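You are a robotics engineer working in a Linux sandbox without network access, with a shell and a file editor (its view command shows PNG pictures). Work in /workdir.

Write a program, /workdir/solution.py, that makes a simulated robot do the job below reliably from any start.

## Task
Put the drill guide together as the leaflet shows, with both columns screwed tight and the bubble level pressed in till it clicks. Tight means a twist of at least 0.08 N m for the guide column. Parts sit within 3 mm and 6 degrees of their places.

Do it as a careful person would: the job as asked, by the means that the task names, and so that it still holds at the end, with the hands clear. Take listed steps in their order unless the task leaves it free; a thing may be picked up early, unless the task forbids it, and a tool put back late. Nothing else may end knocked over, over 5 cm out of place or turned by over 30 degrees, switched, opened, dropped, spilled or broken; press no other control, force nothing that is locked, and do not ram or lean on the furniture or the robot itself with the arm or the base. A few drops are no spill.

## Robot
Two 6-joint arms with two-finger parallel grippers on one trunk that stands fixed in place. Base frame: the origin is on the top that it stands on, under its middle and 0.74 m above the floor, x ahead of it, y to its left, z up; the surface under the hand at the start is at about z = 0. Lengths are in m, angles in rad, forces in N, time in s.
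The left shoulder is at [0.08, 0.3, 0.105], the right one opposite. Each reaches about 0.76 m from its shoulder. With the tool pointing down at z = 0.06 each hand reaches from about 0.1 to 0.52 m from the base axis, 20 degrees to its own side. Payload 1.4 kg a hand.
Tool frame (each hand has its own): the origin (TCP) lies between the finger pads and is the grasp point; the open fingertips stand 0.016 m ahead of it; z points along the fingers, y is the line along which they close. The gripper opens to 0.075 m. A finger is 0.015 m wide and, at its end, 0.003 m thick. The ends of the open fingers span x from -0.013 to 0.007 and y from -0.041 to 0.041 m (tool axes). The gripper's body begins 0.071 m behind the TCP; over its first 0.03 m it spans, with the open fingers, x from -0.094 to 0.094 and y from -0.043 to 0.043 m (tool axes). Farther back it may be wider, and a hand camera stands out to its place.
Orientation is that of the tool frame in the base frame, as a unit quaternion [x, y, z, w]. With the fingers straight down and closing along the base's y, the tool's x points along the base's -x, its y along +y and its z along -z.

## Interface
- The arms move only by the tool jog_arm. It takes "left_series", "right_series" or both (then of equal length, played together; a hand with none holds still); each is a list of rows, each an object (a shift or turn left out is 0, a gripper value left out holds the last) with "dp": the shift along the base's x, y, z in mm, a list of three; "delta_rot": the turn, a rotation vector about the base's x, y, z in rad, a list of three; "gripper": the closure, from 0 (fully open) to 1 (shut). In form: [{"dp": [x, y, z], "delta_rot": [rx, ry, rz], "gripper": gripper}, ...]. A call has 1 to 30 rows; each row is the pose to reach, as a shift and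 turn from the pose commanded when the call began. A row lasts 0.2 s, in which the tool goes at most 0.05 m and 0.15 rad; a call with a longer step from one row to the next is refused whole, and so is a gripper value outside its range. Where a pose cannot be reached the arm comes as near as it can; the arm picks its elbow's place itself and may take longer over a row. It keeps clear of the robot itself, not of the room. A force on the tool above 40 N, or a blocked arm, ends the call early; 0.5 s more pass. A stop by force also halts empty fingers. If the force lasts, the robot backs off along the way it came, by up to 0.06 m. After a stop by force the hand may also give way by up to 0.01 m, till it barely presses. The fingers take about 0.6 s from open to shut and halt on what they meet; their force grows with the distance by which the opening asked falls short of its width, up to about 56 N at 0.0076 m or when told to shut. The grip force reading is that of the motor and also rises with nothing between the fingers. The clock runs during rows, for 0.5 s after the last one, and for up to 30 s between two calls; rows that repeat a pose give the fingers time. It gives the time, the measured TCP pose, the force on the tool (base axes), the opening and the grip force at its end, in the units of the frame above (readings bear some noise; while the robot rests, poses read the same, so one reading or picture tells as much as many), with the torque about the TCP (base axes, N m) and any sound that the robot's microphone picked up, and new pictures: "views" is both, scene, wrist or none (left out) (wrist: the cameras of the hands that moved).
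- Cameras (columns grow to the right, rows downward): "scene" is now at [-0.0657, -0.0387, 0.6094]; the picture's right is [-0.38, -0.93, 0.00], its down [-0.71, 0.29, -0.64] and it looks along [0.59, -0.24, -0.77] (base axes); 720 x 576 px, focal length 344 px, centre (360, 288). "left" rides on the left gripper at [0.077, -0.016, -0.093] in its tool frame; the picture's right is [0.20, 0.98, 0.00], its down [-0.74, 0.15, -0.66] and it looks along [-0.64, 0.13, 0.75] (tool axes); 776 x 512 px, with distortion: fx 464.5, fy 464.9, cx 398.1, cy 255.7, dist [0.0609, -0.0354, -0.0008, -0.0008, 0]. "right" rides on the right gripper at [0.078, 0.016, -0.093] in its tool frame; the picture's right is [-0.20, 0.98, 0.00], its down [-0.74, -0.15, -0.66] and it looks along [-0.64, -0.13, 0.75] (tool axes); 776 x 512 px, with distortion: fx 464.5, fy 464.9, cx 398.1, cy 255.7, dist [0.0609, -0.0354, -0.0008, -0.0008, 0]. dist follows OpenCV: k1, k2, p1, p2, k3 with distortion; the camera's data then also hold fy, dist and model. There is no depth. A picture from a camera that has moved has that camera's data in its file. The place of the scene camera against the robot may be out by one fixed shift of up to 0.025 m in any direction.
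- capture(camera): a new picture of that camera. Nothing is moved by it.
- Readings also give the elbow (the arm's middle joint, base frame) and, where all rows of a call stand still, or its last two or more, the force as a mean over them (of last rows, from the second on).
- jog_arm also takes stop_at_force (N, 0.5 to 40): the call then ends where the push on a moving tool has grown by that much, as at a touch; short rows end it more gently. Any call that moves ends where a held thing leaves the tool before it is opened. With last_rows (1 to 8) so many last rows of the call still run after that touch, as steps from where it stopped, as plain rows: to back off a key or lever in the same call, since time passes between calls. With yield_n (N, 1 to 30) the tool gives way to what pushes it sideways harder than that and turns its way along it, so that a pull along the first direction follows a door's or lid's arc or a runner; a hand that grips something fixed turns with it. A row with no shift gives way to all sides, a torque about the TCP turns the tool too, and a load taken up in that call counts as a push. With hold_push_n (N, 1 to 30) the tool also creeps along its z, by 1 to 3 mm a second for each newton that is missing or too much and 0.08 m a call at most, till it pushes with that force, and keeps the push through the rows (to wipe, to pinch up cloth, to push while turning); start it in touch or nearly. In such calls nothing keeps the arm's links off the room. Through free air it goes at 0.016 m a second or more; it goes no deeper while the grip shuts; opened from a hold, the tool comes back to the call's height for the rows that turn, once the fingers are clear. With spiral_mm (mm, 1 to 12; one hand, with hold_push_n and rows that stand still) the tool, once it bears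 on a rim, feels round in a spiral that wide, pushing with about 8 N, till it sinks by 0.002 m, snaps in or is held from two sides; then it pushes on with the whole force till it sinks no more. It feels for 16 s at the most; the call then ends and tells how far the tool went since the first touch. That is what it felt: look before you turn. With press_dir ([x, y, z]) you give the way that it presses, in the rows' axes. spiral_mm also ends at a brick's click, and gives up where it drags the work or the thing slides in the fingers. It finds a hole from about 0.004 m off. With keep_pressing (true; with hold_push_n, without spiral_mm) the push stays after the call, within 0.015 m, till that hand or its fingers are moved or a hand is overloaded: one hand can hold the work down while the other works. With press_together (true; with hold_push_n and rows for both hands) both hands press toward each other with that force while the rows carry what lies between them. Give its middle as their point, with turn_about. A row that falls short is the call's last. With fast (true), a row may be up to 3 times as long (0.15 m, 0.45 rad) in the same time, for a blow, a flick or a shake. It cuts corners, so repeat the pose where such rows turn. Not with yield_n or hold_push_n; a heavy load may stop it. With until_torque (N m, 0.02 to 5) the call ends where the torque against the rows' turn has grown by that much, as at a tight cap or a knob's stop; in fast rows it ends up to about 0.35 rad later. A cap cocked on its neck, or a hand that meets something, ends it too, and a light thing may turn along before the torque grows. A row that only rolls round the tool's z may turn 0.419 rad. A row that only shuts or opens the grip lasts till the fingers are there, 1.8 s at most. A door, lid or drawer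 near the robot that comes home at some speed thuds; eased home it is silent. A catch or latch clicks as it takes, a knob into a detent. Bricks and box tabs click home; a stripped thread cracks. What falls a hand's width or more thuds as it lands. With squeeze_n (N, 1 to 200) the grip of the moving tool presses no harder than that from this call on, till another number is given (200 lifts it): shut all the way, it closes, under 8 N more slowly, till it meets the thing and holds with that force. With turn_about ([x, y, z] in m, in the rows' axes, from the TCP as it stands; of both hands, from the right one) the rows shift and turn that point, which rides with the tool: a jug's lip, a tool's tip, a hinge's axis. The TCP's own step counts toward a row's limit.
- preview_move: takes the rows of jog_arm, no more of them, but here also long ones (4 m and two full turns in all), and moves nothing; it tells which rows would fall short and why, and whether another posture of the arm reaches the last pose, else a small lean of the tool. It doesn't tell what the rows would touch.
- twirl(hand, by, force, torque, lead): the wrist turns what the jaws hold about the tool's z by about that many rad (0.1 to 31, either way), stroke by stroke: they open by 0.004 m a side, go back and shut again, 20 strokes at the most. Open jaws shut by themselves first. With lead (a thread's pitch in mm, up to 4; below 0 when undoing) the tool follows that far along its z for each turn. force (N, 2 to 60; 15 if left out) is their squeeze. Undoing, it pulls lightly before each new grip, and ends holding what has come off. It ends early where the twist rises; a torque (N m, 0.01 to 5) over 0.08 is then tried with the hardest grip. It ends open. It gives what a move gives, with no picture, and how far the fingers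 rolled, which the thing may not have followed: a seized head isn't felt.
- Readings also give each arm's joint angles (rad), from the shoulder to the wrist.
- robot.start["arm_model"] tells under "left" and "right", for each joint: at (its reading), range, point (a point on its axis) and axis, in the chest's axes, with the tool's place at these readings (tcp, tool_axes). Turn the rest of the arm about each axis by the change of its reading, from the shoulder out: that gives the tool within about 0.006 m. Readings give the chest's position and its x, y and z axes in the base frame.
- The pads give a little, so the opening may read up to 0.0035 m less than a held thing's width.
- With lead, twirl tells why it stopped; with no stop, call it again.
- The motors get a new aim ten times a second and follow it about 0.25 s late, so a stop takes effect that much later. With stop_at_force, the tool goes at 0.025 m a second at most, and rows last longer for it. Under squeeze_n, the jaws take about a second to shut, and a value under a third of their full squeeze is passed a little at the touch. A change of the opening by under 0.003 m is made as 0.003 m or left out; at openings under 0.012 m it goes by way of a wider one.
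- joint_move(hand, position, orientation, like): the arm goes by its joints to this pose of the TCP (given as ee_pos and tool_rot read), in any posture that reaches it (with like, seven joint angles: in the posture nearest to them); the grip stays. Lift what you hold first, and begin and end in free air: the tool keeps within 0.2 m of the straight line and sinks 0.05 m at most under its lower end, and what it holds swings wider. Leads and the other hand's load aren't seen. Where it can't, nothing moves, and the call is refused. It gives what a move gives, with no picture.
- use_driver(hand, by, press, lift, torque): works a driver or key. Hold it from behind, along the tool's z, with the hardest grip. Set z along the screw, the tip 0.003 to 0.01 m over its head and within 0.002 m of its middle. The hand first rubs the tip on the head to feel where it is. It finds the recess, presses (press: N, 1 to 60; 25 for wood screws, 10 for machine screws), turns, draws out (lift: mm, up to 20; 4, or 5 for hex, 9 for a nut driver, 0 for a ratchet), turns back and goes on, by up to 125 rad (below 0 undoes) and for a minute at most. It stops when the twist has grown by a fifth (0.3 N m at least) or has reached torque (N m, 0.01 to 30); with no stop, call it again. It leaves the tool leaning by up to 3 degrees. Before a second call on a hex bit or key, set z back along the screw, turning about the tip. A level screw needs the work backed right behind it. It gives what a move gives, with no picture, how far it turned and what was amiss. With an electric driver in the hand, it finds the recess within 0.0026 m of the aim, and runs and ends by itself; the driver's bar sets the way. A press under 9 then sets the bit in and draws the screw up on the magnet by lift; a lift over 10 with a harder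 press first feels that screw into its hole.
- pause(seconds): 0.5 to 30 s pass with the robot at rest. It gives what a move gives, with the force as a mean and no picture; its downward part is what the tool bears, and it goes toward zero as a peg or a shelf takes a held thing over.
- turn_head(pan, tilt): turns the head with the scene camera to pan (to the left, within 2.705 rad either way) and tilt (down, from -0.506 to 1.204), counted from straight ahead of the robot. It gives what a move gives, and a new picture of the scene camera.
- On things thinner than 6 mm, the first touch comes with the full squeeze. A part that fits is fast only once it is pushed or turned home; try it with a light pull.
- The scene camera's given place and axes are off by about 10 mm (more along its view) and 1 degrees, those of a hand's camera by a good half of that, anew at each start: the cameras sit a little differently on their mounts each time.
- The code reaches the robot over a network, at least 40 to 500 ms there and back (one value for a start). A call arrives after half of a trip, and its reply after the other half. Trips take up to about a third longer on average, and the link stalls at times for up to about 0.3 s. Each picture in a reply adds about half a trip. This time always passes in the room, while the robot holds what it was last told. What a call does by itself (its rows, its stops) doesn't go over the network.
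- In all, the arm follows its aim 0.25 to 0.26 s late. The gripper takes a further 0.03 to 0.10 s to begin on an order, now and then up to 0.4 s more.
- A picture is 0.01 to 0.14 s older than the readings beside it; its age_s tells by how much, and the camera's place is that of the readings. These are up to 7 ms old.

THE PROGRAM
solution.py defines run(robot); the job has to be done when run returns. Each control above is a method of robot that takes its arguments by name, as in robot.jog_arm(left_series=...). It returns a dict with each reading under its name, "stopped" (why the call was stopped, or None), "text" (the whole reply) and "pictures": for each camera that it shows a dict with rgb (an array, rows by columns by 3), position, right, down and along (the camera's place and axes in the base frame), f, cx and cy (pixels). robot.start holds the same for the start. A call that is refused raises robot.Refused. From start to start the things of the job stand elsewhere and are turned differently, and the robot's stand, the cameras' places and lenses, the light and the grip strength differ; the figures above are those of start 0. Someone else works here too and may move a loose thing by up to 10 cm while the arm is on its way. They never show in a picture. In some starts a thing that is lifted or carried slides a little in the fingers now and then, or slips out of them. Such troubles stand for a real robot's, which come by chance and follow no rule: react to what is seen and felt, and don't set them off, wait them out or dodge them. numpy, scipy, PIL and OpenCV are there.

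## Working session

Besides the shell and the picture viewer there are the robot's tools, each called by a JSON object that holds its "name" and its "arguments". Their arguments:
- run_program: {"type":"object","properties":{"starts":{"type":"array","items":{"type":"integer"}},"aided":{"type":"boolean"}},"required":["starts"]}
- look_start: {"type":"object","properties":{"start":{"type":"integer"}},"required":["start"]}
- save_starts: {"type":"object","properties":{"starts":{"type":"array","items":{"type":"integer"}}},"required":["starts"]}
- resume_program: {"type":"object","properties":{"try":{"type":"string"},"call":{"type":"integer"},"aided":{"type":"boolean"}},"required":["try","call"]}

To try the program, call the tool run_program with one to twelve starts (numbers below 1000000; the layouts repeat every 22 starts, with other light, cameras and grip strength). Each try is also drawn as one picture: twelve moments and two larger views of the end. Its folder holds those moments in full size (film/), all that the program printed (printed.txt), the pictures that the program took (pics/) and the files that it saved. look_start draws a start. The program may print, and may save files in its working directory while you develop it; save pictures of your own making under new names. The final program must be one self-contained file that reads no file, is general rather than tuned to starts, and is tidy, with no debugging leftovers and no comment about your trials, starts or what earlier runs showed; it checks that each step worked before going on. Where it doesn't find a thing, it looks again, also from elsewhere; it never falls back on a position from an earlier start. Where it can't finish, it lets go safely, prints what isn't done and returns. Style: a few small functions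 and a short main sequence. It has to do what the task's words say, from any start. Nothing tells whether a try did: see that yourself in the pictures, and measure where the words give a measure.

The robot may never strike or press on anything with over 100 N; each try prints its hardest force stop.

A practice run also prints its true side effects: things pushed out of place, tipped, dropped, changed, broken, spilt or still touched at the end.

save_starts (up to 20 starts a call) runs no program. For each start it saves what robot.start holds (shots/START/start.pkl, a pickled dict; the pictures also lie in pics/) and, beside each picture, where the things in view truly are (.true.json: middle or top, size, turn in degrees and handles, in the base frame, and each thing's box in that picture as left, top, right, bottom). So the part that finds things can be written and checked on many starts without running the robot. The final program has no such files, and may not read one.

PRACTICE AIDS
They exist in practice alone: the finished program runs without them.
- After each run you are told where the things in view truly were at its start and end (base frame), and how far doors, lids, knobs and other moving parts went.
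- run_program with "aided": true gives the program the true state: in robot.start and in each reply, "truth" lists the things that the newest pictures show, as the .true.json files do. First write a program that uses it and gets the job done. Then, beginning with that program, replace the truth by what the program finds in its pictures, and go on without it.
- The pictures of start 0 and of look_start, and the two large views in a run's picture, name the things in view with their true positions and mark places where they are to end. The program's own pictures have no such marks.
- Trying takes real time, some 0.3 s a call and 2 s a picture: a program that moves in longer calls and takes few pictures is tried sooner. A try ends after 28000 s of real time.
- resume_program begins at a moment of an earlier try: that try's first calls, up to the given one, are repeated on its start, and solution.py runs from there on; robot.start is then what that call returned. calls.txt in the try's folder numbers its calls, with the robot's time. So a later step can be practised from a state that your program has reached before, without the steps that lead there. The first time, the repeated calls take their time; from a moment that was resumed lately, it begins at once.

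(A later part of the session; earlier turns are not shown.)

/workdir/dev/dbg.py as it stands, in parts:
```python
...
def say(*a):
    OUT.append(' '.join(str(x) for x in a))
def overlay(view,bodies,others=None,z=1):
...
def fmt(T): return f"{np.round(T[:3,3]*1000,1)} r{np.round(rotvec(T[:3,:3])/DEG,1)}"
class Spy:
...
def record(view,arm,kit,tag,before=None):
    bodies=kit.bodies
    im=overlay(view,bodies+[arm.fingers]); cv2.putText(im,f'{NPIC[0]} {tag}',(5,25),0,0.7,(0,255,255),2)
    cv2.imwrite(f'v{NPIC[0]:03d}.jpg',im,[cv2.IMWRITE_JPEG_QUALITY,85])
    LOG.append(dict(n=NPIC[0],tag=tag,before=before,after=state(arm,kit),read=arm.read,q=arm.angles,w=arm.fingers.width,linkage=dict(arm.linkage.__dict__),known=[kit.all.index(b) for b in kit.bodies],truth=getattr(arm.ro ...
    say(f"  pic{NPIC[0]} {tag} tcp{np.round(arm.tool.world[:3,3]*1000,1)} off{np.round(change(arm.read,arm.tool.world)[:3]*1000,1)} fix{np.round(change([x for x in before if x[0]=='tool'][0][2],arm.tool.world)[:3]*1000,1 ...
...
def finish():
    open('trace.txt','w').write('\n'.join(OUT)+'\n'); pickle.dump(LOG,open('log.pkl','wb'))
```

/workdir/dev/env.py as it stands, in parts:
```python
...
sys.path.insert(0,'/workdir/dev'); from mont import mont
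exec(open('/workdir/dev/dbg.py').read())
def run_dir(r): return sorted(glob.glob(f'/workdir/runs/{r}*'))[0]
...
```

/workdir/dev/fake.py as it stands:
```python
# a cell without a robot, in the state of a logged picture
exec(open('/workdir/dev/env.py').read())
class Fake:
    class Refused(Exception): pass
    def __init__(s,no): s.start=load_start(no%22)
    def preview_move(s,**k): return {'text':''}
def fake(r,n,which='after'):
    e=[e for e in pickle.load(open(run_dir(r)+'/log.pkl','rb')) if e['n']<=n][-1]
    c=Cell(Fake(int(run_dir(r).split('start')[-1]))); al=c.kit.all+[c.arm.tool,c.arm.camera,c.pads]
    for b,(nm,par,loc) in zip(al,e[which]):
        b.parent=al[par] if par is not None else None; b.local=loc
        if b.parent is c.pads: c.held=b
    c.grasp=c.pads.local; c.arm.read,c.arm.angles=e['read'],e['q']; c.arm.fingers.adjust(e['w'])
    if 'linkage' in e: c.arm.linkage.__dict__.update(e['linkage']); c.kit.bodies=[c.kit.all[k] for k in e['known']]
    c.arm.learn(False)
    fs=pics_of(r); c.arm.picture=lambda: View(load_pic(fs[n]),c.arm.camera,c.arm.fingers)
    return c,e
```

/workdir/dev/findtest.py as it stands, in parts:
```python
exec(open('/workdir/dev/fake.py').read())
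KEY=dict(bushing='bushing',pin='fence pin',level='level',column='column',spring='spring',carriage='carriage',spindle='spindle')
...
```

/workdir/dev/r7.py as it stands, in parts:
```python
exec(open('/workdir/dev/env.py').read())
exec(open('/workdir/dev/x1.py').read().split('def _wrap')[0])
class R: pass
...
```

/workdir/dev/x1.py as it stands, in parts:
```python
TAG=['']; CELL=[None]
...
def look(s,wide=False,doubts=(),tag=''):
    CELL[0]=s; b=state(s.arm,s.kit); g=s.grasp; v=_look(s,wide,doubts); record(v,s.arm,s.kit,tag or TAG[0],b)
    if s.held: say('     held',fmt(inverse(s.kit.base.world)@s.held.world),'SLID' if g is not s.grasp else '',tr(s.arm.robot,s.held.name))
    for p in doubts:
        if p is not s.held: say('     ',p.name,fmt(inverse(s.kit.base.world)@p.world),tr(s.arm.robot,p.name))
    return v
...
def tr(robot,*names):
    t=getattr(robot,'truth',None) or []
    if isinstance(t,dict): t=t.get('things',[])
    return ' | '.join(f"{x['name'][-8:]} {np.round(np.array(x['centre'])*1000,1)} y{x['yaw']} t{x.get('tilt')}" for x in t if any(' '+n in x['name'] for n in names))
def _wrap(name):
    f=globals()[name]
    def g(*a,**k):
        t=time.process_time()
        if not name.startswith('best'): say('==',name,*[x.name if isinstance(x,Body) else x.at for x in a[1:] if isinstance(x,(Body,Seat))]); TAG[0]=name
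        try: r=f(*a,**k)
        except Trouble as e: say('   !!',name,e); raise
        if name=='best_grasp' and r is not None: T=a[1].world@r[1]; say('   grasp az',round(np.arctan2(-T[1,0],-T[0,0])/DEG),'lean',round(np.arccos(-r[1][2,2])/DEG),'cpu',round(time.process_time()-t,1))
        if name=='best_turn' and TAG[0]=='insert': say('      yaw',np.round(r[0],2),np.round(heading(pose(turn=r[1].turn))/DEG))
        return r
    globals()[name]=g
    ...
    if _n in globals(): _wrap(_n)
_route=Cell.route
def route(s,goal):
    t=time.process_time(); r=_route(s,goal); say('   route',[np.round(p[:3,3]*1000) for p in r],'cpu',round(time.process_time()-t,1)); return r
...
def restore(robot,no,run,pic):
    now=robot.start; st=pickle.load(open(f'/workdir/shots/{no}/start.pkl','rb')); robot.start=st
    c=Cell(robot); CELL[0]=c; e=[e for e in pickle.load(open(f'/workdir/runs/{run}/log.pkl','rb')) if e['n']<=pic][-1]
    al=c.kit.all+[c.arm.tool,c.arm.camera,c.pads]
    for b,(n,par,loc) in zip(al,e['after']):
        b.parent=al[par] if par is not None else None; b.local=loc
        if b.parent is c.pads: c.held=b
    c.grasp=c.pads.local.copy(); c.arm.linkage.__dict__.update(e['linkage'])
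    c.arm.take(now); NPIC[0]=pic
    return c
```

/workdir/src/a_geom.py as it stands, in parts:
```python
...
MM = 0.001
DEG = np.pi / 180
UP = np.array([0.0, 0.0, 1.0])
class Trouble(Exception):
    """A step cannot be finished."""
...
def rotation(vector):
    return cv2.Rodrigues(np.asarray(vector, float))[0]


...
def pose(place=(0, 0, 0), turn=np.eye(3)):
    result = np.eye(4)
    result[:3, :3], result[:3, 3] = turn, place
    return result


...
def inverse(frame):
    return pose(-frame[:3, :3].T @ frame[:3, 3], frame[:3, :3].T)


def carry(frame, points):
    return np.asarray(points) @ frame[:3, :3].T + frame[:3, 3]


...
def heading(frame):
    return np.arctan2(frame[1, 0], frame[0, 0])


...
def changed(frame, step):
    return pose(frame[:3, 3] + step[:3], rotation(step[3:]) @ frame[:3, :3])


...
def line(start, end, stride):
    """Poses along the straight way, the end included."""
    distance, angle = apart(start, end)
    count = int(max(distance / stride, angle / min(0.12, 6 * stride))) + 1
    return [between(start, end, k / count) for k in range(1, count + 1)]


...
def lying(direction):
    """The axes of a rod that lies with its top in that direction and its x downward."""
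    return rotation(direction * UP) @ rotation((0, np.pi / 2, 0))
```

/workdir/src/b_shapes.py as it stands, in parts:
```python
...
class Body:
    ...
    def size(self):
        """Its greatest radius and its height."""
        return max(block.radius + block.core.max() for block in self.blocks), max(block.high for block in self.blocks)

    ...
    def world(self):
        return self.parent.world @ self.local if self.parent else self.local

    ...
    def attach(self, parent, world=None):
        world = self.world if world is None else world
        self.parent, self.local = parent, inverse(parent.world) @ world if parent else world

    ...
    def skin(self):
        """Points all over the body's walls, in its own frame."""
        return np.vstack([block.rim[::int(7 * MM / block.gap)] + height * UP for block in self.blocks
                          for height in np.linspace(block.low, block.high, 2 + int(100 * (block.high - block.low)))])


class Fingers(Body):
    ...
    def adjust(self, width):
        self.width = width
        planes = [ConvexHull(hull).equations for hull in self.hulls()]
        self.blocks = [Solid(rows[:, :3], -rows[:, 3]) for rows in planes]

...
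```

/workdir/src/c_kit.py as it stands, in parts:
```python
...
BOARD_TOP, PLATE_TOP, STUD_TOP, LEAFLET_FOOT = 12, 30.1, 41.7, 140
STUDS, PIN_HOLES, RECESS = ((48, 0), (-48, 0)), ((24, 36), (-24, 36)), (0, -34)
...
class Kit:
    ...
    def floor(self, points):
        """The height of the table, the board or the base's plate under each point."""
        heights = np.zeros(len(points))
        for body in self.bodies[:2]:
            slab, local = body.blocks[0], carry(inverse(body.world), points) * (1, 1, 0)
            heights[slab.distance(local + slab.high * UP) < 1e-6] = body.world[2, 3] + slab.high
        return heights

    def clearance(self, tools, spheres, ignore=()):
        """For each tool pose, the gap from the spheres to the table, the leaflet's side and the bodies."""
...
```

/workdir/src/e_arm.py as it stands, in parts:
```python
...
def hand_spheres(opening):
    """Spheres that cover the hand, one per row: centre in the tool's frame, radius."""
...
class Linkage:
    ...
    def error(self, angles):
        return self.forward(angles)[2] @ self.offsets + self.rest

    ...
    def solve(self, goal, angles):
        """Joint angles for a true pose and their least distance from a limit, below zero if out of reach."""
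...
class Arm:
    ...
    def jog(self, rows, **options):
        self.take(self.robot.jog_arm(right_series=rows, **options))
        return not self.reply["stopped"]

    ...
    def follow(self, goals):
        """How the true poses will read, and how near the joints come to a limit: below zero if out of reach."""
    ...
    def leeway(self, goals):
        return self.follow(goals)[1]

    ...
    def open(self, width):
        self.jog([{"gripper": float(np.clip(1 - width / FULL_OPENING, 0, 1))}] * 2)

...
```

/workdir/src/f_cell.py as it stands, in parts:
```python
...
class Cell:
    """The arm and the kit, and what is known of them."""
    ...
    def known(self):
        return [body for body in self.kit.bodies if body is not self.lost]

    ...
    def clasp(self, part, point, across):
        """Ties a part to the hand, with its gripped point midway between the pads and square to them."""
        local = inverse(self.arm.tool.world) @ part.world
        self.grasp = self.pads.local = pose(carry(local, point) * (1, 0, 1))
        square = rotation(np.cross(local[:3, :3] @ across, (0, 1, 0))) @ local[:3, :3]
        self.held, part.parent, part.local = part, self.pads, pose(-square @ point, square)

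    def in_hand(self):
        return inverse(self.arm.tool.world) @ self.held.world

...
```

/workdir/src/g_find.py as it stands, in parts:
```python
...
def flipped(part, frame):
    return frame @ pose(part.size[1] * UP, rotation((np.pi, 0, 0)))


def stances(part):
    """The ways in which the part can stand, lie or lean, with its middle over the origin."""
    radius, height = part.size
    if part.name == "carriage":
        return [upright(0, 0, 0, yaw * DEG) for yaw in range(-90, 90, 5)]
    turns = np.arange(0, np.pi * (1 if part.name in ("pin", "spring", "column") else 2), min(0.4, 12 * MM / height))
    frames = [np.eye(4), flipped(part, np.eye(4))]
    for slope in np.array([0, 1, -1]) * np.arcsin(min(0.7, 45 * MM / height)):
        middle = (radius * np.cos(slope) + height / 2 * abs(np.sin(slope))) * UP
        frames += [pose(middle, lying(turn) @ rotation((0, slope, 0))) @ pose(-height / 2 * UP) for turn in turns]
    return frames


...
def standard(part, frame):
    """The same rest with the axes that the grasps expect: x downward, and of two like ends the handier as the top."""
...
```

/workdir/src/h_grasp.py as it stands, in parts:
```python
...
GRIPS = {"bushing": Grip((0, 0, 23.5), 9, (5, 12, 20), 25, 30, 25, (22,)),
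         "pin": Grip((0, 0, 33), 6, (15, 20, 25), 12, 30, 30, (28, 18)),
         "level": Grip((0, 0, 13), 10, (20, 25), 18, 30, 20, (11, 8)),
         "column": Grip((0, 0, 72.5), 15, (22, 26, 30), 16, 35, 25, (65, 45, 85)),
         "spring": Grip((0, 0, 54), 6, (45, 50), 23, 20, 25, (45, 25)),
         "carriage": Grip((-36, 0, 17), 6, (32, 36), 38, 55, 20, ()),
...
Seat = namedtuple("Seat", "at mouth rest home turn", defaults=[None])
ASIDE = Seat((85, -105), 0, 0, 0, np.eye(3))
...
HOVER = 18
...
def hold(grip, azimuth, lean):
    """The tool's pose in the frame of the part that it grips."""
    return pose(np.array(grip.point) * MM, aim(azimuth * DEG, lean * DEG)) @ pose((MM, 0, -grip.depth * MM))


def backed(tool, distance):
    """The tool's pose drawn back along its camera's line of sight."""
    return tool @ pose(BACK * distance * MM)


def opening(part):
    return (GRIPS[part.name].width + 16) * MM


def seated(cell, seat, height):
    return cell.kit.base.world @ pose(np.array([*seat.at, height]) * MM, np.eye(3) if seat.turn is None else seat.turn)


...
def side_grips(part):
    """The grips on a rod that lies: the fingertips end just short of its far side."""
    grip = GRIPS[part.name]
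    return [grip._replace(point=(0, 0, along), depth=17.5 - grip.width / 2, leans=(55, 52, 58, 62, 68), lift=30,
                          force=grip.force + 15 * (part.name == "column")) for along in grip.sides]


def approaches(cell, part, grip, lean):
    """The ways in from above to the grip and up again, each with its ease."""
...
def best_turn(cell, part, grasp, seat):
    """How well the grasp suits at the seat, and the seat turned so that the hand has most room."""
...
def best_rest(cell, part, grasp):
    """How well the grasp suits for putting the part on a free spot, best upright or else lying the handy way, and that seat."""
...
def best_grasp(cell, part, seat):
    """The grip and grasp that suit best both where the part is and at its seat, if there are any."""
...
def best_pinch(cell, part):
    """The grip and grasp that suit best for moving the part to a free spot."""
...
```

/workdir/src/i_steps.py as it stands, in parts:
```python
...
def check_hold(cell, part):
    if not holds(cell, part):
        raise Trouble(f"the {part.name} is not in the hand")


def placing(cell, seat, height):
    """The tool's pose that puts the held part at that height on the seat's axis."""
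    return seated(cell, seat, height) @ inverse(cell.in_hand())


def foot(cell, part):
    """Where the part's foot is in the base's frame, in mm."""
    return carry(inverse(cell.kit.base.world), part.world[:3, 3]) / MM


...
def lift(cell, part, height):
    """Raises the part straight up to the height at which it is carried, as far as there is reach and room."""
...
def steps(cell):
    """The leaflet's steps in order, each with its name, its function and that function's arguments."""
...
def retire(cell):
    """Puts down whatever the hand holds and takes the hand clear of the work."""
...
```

View /tmp/a.png

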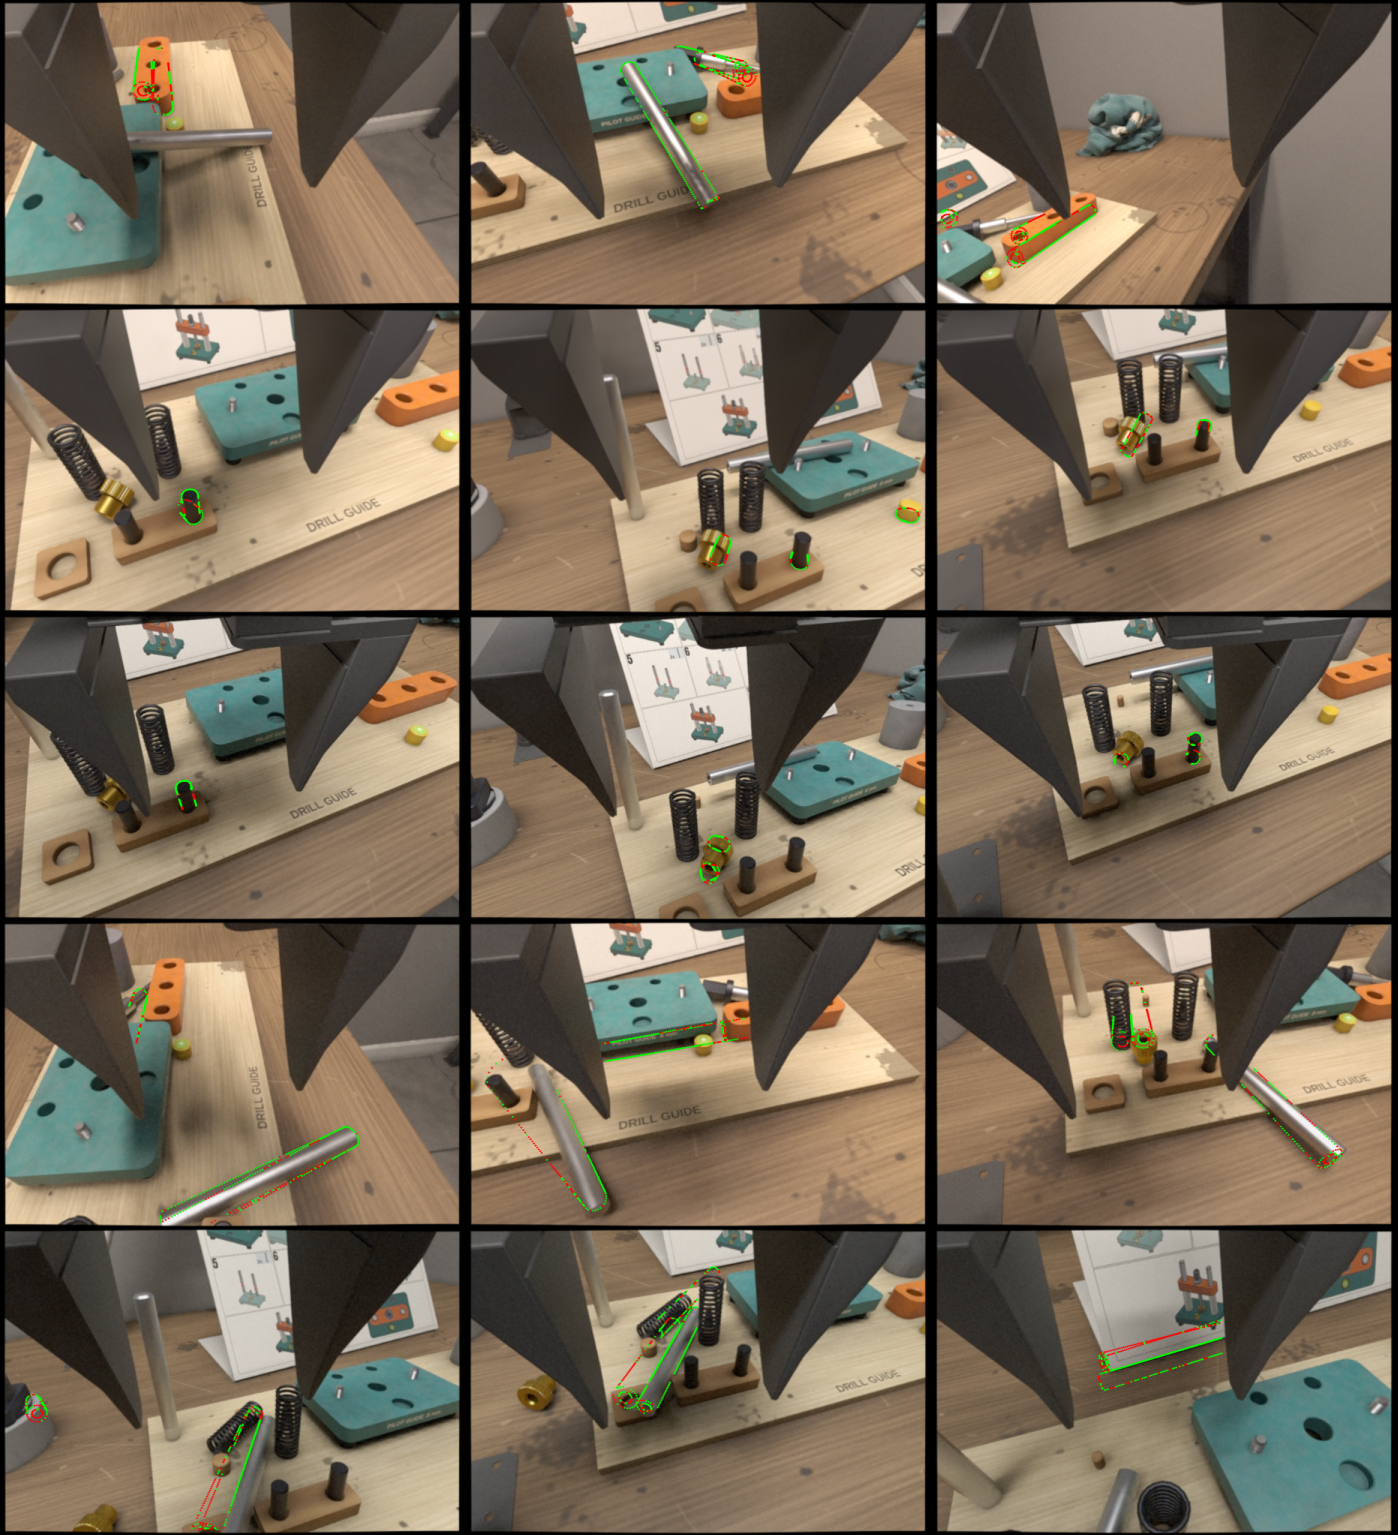

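```bash
cd /workdir && python - <<'E'
s=open('dev/x1.py').read()
i,j=s.index('def _wrap(name)'),s.index('_route=Cell.route')
s=s[:i]+'''def tilt(T): return round(np.arccos(np.clip(T[2,2],-1,1))/DEG)
def axis(p,T): return f"mid{np.round(carry(T,p.size[1]/2*UP)*1000)} t{tilt(T)} dir{round(np.arctan2(T[1,2],T[0,2])/DEG) if p.name!='carriage' else round(heading(T)/DEG)}"
def _wrap(name):
    f=globals()[name]
    def g(*a,**k):
        t=time.process_time(); quiet=name in('best_grasp','best_pinch','best_turn','best_rest','polish')
        if not quiet: say('==',name,*[x.name if isinstance(x,Body) else np.round(x.at) for x in a[1:3] if isinstance(x,(Body,Seat))]); TAG[0]=name
        try: r=f(*a,**k)
        except Trouble as e:
            if not hasattr(e,'told'): say('   !!',name,e); e.told=1
            raise
        if name in('best_grasp','best_pinch'):
            if r is None: say('   >',name,'none')
            else: T=a[1].world@r[1]; say('   >',name,'at',r[0].point[2],'az',round(np.arctan2(-T[0,1],T[1,1])/DEG),'lean',round(np.arccos(-r[1][2,2])/DEG),'tool tilt',180-tilt(T),'cpu',round(time.process_time()-t,1))
        if name=='best_turn' and TAG[0] in('lift','carry_over'): say('      yaw',np.round(r[0],2),np.round(heading(pose(turn=r[1].turn))/DEG))
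        if name=='best_rest' and TAG[0]=='put_down' and r[1]: say('   > rest',np.round(r[0],2),axis(a[1],seated(a[0],r[1],r[1].rest)))
        if name=='polish': say('   > polish',np.round(r[0],2),axis(a[1],r[1]))
        if name=='find': say('   > found',axis(a[1],a[1].world),'TRUE',tr(a[0].arm.robot,a[1].name),'cpu',round(time.process_time()-t))
        return r
    globals()[name]=g
for _n in ('pick','lift','carry_over','insert','gauge','let_go','fit_level','fit_column','best_grasp','best_pinch','best_rest','best_turn','find','polish','put_down','recover','check_base','retire'): _wrap(_n)
'''+s[j:]
s=s.replace("if s.held: say('     held',fmt(inverse(s.kit.base.world)@s.held.world)","if s.held: say('     held',np.round(foot(s,s.held),1),'t',tilt(s.held.world)")
s=s.replace("c.grasp=c.pads.local.copy();","c.grasp=c.pads.local.copy(); c.strays={c.kit.all[k] for k in e.get('strays',[])};")
open('dev/x1.py','w').write(s)
s=open('dev/dbg.py').read()
s=s.replace("known=[kit.all.index(b) for b in kit.bodies]","known=[kit.all.index(b) for b in CELL[0].known()],strays=[kit.all.index(b) for b in CELL[0].strays],call=arm.robot.n")
s=s.replace("    im=overlay(view,bodies+[arm.fingers]);","    im=overlay(view,CELL[0].known()+[arm.fingers]);")
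open('dev/dbg.py','w').write(s)
s=open('dev/fake.py').read()
s=s.replace("c.kit.bodies=[c.kit.all[k] for k in e['known']]","c.kit.bodies=[c.kit.all[k] for k in e['known']] if 'strays' not in e else c.kit.bodies; c.lost=([b for k,b in enumerate(c.kit.all) if k not in e['known']]+[None])[0]; c.strays={c.kit.all[k] for k in e.get('strays',[])}")
open('dev/fake.py','w').write(s)
E
cat > dev/x2.py <<'E'
import traceback
SHARE=[0.0]; ONLY=[None]; RNG=[None]; DONE=set(); KEEP_ON=[False]
_carry=carry_over
def carry_over(c,part,seat):
    "practice fault: open the fingers on the way, once a step"
    key=(part,tuple(seat.at)); a=c.arm; rng=RNG[0]
    if TAG[0]=='pick' and key not in DONE and part not in c.strays:
        DONE.add(key)
        if rng.random()<SHARE[0] and (ONLY[0] is None or part.name in ONLY[0]):
            lift(c,part,min(seat.mouth+HOVER,rng.uniform(40,130)))
            if rng.random()<0.3: p=line(a.tool.world,pose(15*MM*UP)@a.tool.world,0.008)
            else:
                s=best_turn(c,part,inverse(c.in_hand()),seat)[1]
                p=line(a.tool.world,c.route(placing(c,s,s.mouth+HOVER))[0],0.025)[:int(rng.integers(1,4))]
            rows=a.rows(a.read,a.follow(p)[0]); rows=rows+[dict(rows[-1]) for _ in range(3)]; k=max(0,len(p)-2)
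            rows[k]['gripper']=1-(GRIPS[part.name].width+14)/75; rows[k+2]['gripper']=1.0
            a.jog(rows); a.jog([{'gripper':1.0}]*3); say('   > DROP',axis(part,part.world),'w',round(a.fingers.width*1000,1))
            check_hold(c,part); raise Trouble('stopped')
    return _carry(c,part,seat)
def job(c,left):
    for name,step,*args in left:
        say('#### step',name)
        try: step(c,*args)
        except Trouble as t:
            say('TROUBLE',t); print(name,':',t)
            if not KEEP_ON[0] or name in ('column','carriage','spring'): break
            try: retire(c)
            except Trouble as t: say('TROUBLE',t); break
            if c.lost: c.kit.bodies.remove(c.lost); c.lost=None
    try: retire(c)
    except Trouble as t: say('TROUBLE',t); print(t)
def start(robot): c=Cell(Spy(robot)); CELL[0]=c; return c,steps(c)
def run(robot):
    t0=time.time(); RNG[0]=np.random.default_rng(int(robot.start['pictures']['right']['rgb'].sum()))
    try: job(*start(robot))
    except Exception: say(traceback.format_exc()); print(traceback.format_exc()[-600:])
    finally: finish(); print('real',round(time.time()-t0),'cpu',round(time.process_time()),'pics',NPIC[0])
E
cat > dev/x5.py <<'E'
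SHARE[0]=1.0; KEEP_ON[0]=True
def start(robot): c=Cell(Spy(robot)); CELL[0]=c; return c,steps(c)[:6]
E
cat > /tmp/g2.py <<'E'
exec(open('/workdir/dev/fake.py').read())
picks=[('bushing', 5), ('pin', 18), ('pin', 32), ('level', 49), ('carriage', 64), ('column', 79), ('column', 114), ('spring', 150), ('spring', 173), ('carriage', 195), ('spindle', 216)]
seats=[Seat((0,0),PLATE_TOP,15,15),Seat(PIN_HOLES[0],PLATE_TOP,16,16),Seat(PIN_HOLES[1],PLATE_TOP,16,16),Seat(RECESS,PLATE_TOP,28,28),ASIDE,Seat(STUDS[0],STUD_TOP,36,36),Seat(STUDS[1],STUD_TOP,36,36),Seat(STUDS[0],180,42,30),Seat(STUDS[1],180,42,30),Seat((0,0),180,100,100,np.eye(3)),Seat((0,0),124,33,33)]
def show(p,r): T=p.world@r[1]; return f"[at {r[0].point[2]} az {np.arctan2(-T[0,1],T[1,1])/DEG:.0f} lean {np.arccos(-r[1][2,2])/DEG:.0f}]"
def jump(c,T):
    q,m=c.arm.linkage.solve(T,c.arm.angles); assert m>0; c.arm.angles=q; c.arm.tool.local=T; c.arm.read=changed(T,-c.arm.linkage.error(q))
def go(c,T):
    t=time.time(); w=c.route(T)
    for x in w:
        for y in line(c.arm.tool.world,x,0.03): jump(c,y)
    return f'r{len(w)}/{time.time()-t:.0f}s'
rng=np.random.default_rng(int(sys.argv[1]))
for (name,n),seat in zip(picks,seats):
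    c,e=fake('023_start19',n); part=[p for p in c.kit.parts[name] if p.parent is c.kit.board][0]
    t=time.time(); print(name,show(part,best_grasp(c,part,seat)),f'{time.time()-t:.0f}s')
    if name=='carriage': continue
    for trial in range(2):
        c,e=fake('023_start19',n); part=[p for p in c.kit.parts[name] if p.parent is c.kit.board][0]; home=part.middle*(1,1,0)
        while True:
            m=home+rng.normal(0,.05,3)*(1,1,0); m[2]=c.kit.floor(m[None])[0]
            T=pose(m+part.size[0]*UP,lying(rng.uniform(0,7)))@pose(-part.size[1]/2*UP) if not(trial and name in('level','bushing')) else pose(m)@flipped(part,np.eye(4))
            if c.kit.clearance([pose(3*MM*UP)@T],np.pad(part.skin(),((0,0),(0,1))),[part])[0]>0: break
        part.attach(c.kit.board,standard(part,T)); c.strays.add(part); out=[f'   at {np.round(carry(inverse(c.kit.board.world),part.middle)*1000)} dir {np.arctan2(*part.world[1::-1,2])/DEG:.0f}']; t=time.time()
        try:
            for k in range(5):
                ch=best_grasp(c,part,seat); r=ch or best_pinch(c,part); out.append(('G' if ch else 'P')+show(part,r))
                c.arm.fingers.adjust(opening(part)); out.append(go(c,backed(part.world@r[1],45))); jump(c,part.world@r[1]); c.arm.fingers.adjust(r[0].width*MM)
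                c.clasp(part,np.array(r[0].point)*MM,r[1][:3,1]); jump(c,pose(30*MM*UP)@c.arm.tool.world)
                if ch: e_,s=best_turn(c,part,inverse(c.in_hand()),seat); out.append(f'seat {e_:.2f} '+go(c,placing(c,s,s.mouth+HOVER))); break
                e_,s=best_rest(c,part,inverse(c.in_hand())); out.append(go(c,placing(c,s,s.mouth+HOVER))); jump(c,placing(c,s,s.rest))
                part.attach(c.kit.board,standard(part,part.world)); c.held=None; jump(c,backed(c.arm.tool.world,50)); out.append(f'rest {e_:.2f} dir {np.arctan2(*part.world[1::-1,2])/DEG:.0f}')
        except Trouble as x: out.append(str(x))
        print(*out,f'{time.time()-t:.0f}s',flush=True)
E
(timeout 570 python /tmp/g2.py 1 > /tmp/o1.txt 2>&1 &); timeout 570 python /tmp/g2.py 2 > /tmp/o2.txt 2>&1; sleep 5; cat /tmp/o1.txt /tmp/o2.txt
```

```text
bushing [at 23.5 az 80 lean 12] 1s
   at [-350. -157.   13.] dir 111 the hand has no room at the bushing 0s
   at [-271.  -81.   14.] dir -90 the hand has no room at the bushing 1s
pin [at 33 az 80 lean 15] 2s
   at [-85. -29.  18.] dir 4 the hand has no room at the pin 1s
   at [-121. -109.   18.] dir 25 P[at 28 az 25 lean 90] r1/0s r1/0s rest 0.70 dir -65 G[at 28 az -65 lean 55] r1/0s seat 0.63 r2/0s 7s
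pin [at 33 az 80 lean 15] 1s
   at [-147. -103.   18.] dir -103 G[at 28 az -103 lean 55] r1/0s seat 0.09 r3/1s 3s
   at [-151.  -24.   18.] dir -120 P[at 28 az 60 lean 90] r2/0s r2/0s rest 0.70 dir -65 G[at 28 az -65 lean 55] r2/0s seat 0.09 r2/0s 4s
level [at 13 az 70 lean 20] 1s
   at [201. -83.  21.] dir -124 P[at 11 az 56 lean 55] r2/0s r2/0s rest 0.70 dir -65 G[at 11 az -65 lean 55] r2/0s seat 0.34 r1/0s 8s
   at [ 66. -74.  20.] dir -90 the hand has no room at the level 3s
carriage [at 17 az -0 lean 32] 0s
column [at 72.5 az 80 lean 22] 1s
   at [-89.  84.  20.] dir 40 P[at 45 az 40 lean 90] r3/0s r4/4s rest 0.70 dir -65 G[at 65 az -65 lean 55] r1/0s seat 0.97 r3/0s 9s
   at [-62.  60.  50.] dir 103 P[at 65 az 103 lean 90] r2/0s r2/0s rest 0.70 dir -65 G[at 65 az -65 lean 55] r1/0s seat 0.97 r2/0s 8s
column [at 72.5 az 80 lean 22] 1s
   at [-98.  15.  20.] dir 114 the hand has no room at the column 1s
   at [-241.   17.   20.] dir 31 P[at 65 az 31 lean 110] r3/0s r4/1s rest 0.70 dir -65 G[at 65 az -65 lean 55] r1/0s seat 0.97 r3/0s 7s
spring [at 54 az 80 lean 45] 1s
   at [-178.   75.   23.] dir 23 P[at 25 az 23 lean 90] r3/0s r3/1s rest 0.70 dir -65 G[at 45 az -65 lean 55] r2/0s seat 0.97 r2/0s 6s
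   at [-62.  50.  54.] dir -129 the hand has no room at the spring 1s
spring [at 54 az 80 lean 45] 1s
   at [-241.   93.   23.] dir -119 P[at 45 az 61 lean 55] r3/1s r3/0s rest 1.00 dir -149 G[at 54 az 71 lean 45] r3/0s seat 0.97 r2/0s 9s
   at [-220.  -10.   23.] dir -89 P[at 45 az 91 lean 55] r2/0s r3/1s rest 1.00 dir -149 G[at 54 az 71 lean 45] r2/0s seat 0.97 r2/0s 11s
carriage [at 17 az -0 lean 36] 0s
spindle [at 110 az 60 lean 58] 2s
   at [142.  46.  26.] dir 62 the hand has no room at the spindle 1s
   at [226.  11.  26.] dir 23 the hand has no room at the spindle 1s
bushing [at 23.5 az 80 lean 12] 1s
   at [-231. -102.   25.] dir -106 P[at 22 az 74 lean 70] r1/0s r2/0s rest 0.70 dir -65 P[at 22 az -65 lean 90] r2/0s r1/0s rest 0.70 dir -65 P[at 22 az -65 lean 90] r1/0s r1/0s rest 0.70 dir -65 P[at 22 az -65 lean 90] r1/0s r1/0s rest 0.70 dir -65 P[at 22 az -65 lean 90] r1/0s r1/0s rest 0.70 dir -65 19s
   at [-188.  -92.   26.] dir -90 the hand has no room at the bushing 1s
pin [at 33 az 80 lean 15] 1s
   at [-162.  -20.   18.] dir -3 the hand has no room at the pin 1s
   at [-199. -149.    6.] dir -99 P[at 28 az 81 lean 90] r1/0s r2/0s rest 0.70 dir -65 G[at 28 az -65 lean 55] r2/0s seat 0.63 r2/0s 9s
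pin [at 33 az 80 lean 15] 1s
   at [-157.   -8.   18.] dir -102 the hand has no room at the pin 1s
   at [ -97. -155.    6.] dir -78 P[at 28 az -78 lean 90] r1/0s r1/0s rest 0.70 dir -65 G[at 28 az -65 lean 55] r1/0s seat 0.09 r2/0s 8s
level [at 13 az 70 lean 20] 1s
   at [ 69. -60.  21.] dir 154 P[at 11 az -26 lean 70] r2/0s r1/0s rest 0.70 dir -65 G[at 11 az -65 lean 55] r2/0s seat 0.34 r2/0s 6s
   at [ 126. -107.   20.] dir -90 the hand has no room at the level 3s
carriage [at 17 az -0 lean 32] 0s
column [at 72.5 az 80 lean 22] 1s
   at [-160.   56.   20.] dir -26 the hand has no room at the column 2s
   at [-192.   54.   20.] dir 59 P[at 85 az 59 lean 90] r2/1s r4/3s rest 0.70 dir -65 G[at 65 az -65 lean 55] r1/0s seat 0.97 r2/0s 8s
column [at 72.5 az 80 lean 22] 1s
   at [-238.   85.   20.] dir 24 P[at 65 az 24 lean 110] r3/0s r4/1s rest 0.70 dir -65 G[at 65 az -65 lean 55] r1/0s seat 0.97 r2/0s 8s
   at [-215.   46.   20.] dir 47 P[at 45 az 47 lean 110] r4/0s r3/1s rest 0.70 dir -65 G[at 65 az -65 lean 55] r1/0s seat 0.97 r2/0s 7s
spring [at 54 az 80 lean 45] 1s
   at [-167.   54.   23.] dir -64 the hand has no room at the spring 1s
   at [-225.   17.   23.] dir 17 P[at 25 az 17 lean 125] r3/0s r3/1s rest -0.05 dir 10 P[at 45 az 10 lean 90] r2/0s r2/0s rest 0.70 dir -65 G[at 45 az -65 lean 55] r2/0s seat 0.97 r2/0s 9s
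spring [at 54 az 80 lean 45] 1s
   at [-224.   30.   23.] dir -2 P[at 45 az -2 lean 90] r2/0s r2/0s rest 0.70 dir -65 G[at 45 az -65 lean 55] r2/0s seat 0.97 r2/0s 7s
   at [-244.   74.   23.] dir -104 P[at 25 az 76 lean 70] r3/0s r2/0s rest 0.70 dir -65 G[at 45 az -65 lean 55] r2/0s seat 0.97 r2/0s 5s
carriage [at 17 az -0 lean 36] 0s
spindle [at 110 az 60 lean 58] 2s
   at [215. -18.  26.] dir -91 G[at 110 az -91 lean 55] r2/1s seat 0.75 r4/1s 3s
   at [228.  38.  26.] dir 35 the hand has no room at the spindle 1s
```

```bash
cd /workdir && cat > /tmp/g3.py <<'E'
exec(open('/workdir/dev/fake.py').read())
cases=[('bushing',5,(-271,-81,14),None),('bushing',5,(-188,-92,26),None),('pin',18,(-85,-29,18),4),('pin',18,(-162,-20,18),-3),('pin',32,(-157,-8,18),-102),('level',49,(66,-74,20),None),('level',49,(126,-107,20),None),
('column',114,(-98,15,20),114),('column',79,(-160,56,20),-26),('spring',150,(-62,50,54),-129),('spring',150,(-167,54,23),-64),('spindle',216,(142,46,26),62),('spindle',216,(226,11,26),23),('spindle',216,(228,38,26),35)]
for name,n,m,d in cases:
    c,e=fake('023_start19',n); part=[p for p in c.kit.parts[name] if p.parent is c.kit.board][0]
    T=pose(carry(c.kit.board.world,np.array(m)*MM),lying(d*DEG) if d is not None else rotation((np.pi,0,0)))@pose(-part.size[1]/2*UP)
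    part.attach(c.kit.board,standard(part,T)); c.strays.add(part); O=[]
    for grip in side_grips(part):
        for lean in np.outer((1,-1),(10,25,55,70,90,110,125,145)).ravel():
            for here,way in approaches(c,part,grip,lean):
                S=hand_spheres(opening(part)); tips=S[:,2]>-15*MM
                O.append((here,grip.point[2],lean,way,S,tips))
    O.sort(key=first,reverse=True); out=[]
    for here,pt,lean,way,S,tips in O[:2]:
        out.append(f"{here:.2f} at{pt} L{lean} reach{c.arm.leeway(way):.2f} tips{np.round(c.kit.clearance(way,S[tips],[part])*1000)} rest{np.round(c.kit.clearance(way,S[~tips],[part])*1000)} there {best_rest(c,part,inverse(part.world)@way[2])[0]:.2f}")
    print(name,m,d,*out,sep=' | ')
    if name=='bushing' and d is None and m[0]==-271:
        part.attach(c.kit.board,c.kit.base.world@pose((-.04,-.122,.01285),lying(-65*DEG))@pose(-.022*UP)); g=side_grips(part)[0]
        for lean in (48,50,52,55,58): print('   lying bushing',lean,np.round(max(approaches(c,part,g,lean),key=first)[0],2),np.round(best_turn(c,part,hold(g,0,lean),Seat((0,0),PLATE_TOP,15,15))[0],2),np.round(best_turn(c,part,hold(g,0,lean),Seat((0,0),PLATE_TOP,19,15))[0],2))
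E
python /tmp/g3.py
```

```text
bushing | (-271, -81, 14) | None | -2.46 at22 L145 reach0.15 tips[27.  4. -6. 12.] rest[  8.  -2. -12.   3.] there -7.67 | -2.46 at22 L145 reach0.12 tips[26.  4. -6. 11.] rest[-18. -21. -22. -19.] there -7.67
   lying bushing 48 -0.2 -1.88 0.12
   lying bushing 50 0.09 -2.0 -0.06
   lying bushing 52 0.38 -2.37 -0.87
   lying bushing 55 0.67 -2.92 -2.07
   lying bushing 58 0.66 -3.84 -2.96
bushing | (-188, -92, 26) | None | -0.39 at22 L-145 reach0.36 tips[16. -1. -2. 16.] rest[43. 28. 13. 31.] there -8.50 | -0.40 at22 L-145 reach0.44 tips[17.  1. -2. 12.] rest[43. 30.  8. 28.] there -8.50
pin | (-85, -29, 18) | 4 | -0.39 at18 L110 reach0.71 tips[ 6. -1. -2. 11.] rest[ 7.  0.  1. 10.] there 0.70 | -0.93 at18 L125 reach0.49 tips[-3. -2. -2. 10.] rest[-1.  0. -6.  2.] there -0.75
pin | (-162, -20, 18) | -3 | -1.24 at28 L90 reach0.57 tips[-2.  3. -3. -3.] rest[ -1.  -4. -11.  -5.] there 0.70 | -1.44 at18 L70 reach0.31 tips[-0.  1. -2. -2.] rest[  1. -10. -15. -10.] there 0.70
pin | (-157, -8, 18) | -102 | -0.97 at28 L-70 reach0.49 tips[ 9.  5. -0. -0.] rest[ 14.  -5. -12.  -2.] there 0.70 | -1.09 at28 L-55 reach0.47 tips[-3.  0. -1. -0.] rest[23.  7. -8.  2.] there -0.15
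level | (66, -74, 20) | None | -0.23 at8 L145 reach0.10 tips[42. 21. -1. 29.] rest[53. 30.  8. 38.] there -0.50 | -0.24 at8 L-145 reach0.65 tips[11.  4. -1. 29.] rest[41. 30. 25. 55.] there -5.96
level | (126, -107, 20) | None | -0.24 at8 L-145 reach0.45 tips[22. 12. -1. 29.] rest[48. 42. 26. 56.] there -5.96 | -0.24 at8 L-145 reach0.62 tips[22. 10. -1. 29.] rest[48. 39. 25. 55.] there -5.96
column | (-98, 15, 20) | 114 | -0.33 at85 L70 reach0.03 tips[ 4. -1. -2. -1.] rest[8. 3. 1. 7.] there 0.70 | -1.39 at85 L90 reach0.20 tips[ 3. -4. -1. -1.] rest[ 3. -4. -3. -1.] there 0.70
column | (-160, 56, 20) | -26 | -0.41 at85 L-70 reach0.10 tips[ 5.  8. -2. 15.] rest[ 1.  1. -1. -1.] there 0.70 | -0.69 at65 L90 reach0.21 tips[10. 15. -1. 17.] rest[ 4.  9. -6. 16.] there 0.70
spring | (-62, 50, 54) | -129 | -2.07 at25 L-90 reach0.17 tips[-2. -5. -3.  2.] rest[-11. -11.  -3.  -3.] there 0.70 | -2.46 at25 L-70 reach0.68 tips[-1. -6. -4. -4.] rest[-11. -15. -17. -17.] there 0.70
spring | (-167, 54, 23) | -64 | -0.40 at45 L-55 reach0.50 tips[ 1.  2. -2. 10.] rest[ 9.  2. -4.  4.] there 1.00 | -0.53 at45 L90 reach0.15 tips[20.  0. -2.  7.] rest[ 7.  6. -2.  5.] there 0.70
spindle | (142, 46, 26) | 62 | -2.78 at110 L125 reach0.81 tips[12. -1. -7. -7.] rest[ 3. -2. -9.  3.] there 0.55 | -2.80 at110 L145 reach1.01 tips[-2. -1. -7. -7.] rest[-24. -23. -21.  -4.] there -6.95
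spindle | (226, 11, 26) | 23 | -1.73 at110 L145 reach1.07 tips[-2.  4. 13. 23.] rest[-20. -17. -15.  13.] there -6.95 | -1.98 at110 L145 reach1.07 tips[ 0.  2. 11. 21.] rest[-23. -20. -18.   7.] there -6.95
spindle | (228, 38, 26) | 35 | -3.81 at110 L145 reach0.87 tips[-8. -5. 10. 11.] rest[-20. -17. -17.   1.] there -6.95 | -4.71 at110 L145 reach0.94 tips[-10.  -7.   8.  10.] rest[-23. -21. -21.  -3.] there -6.95
```

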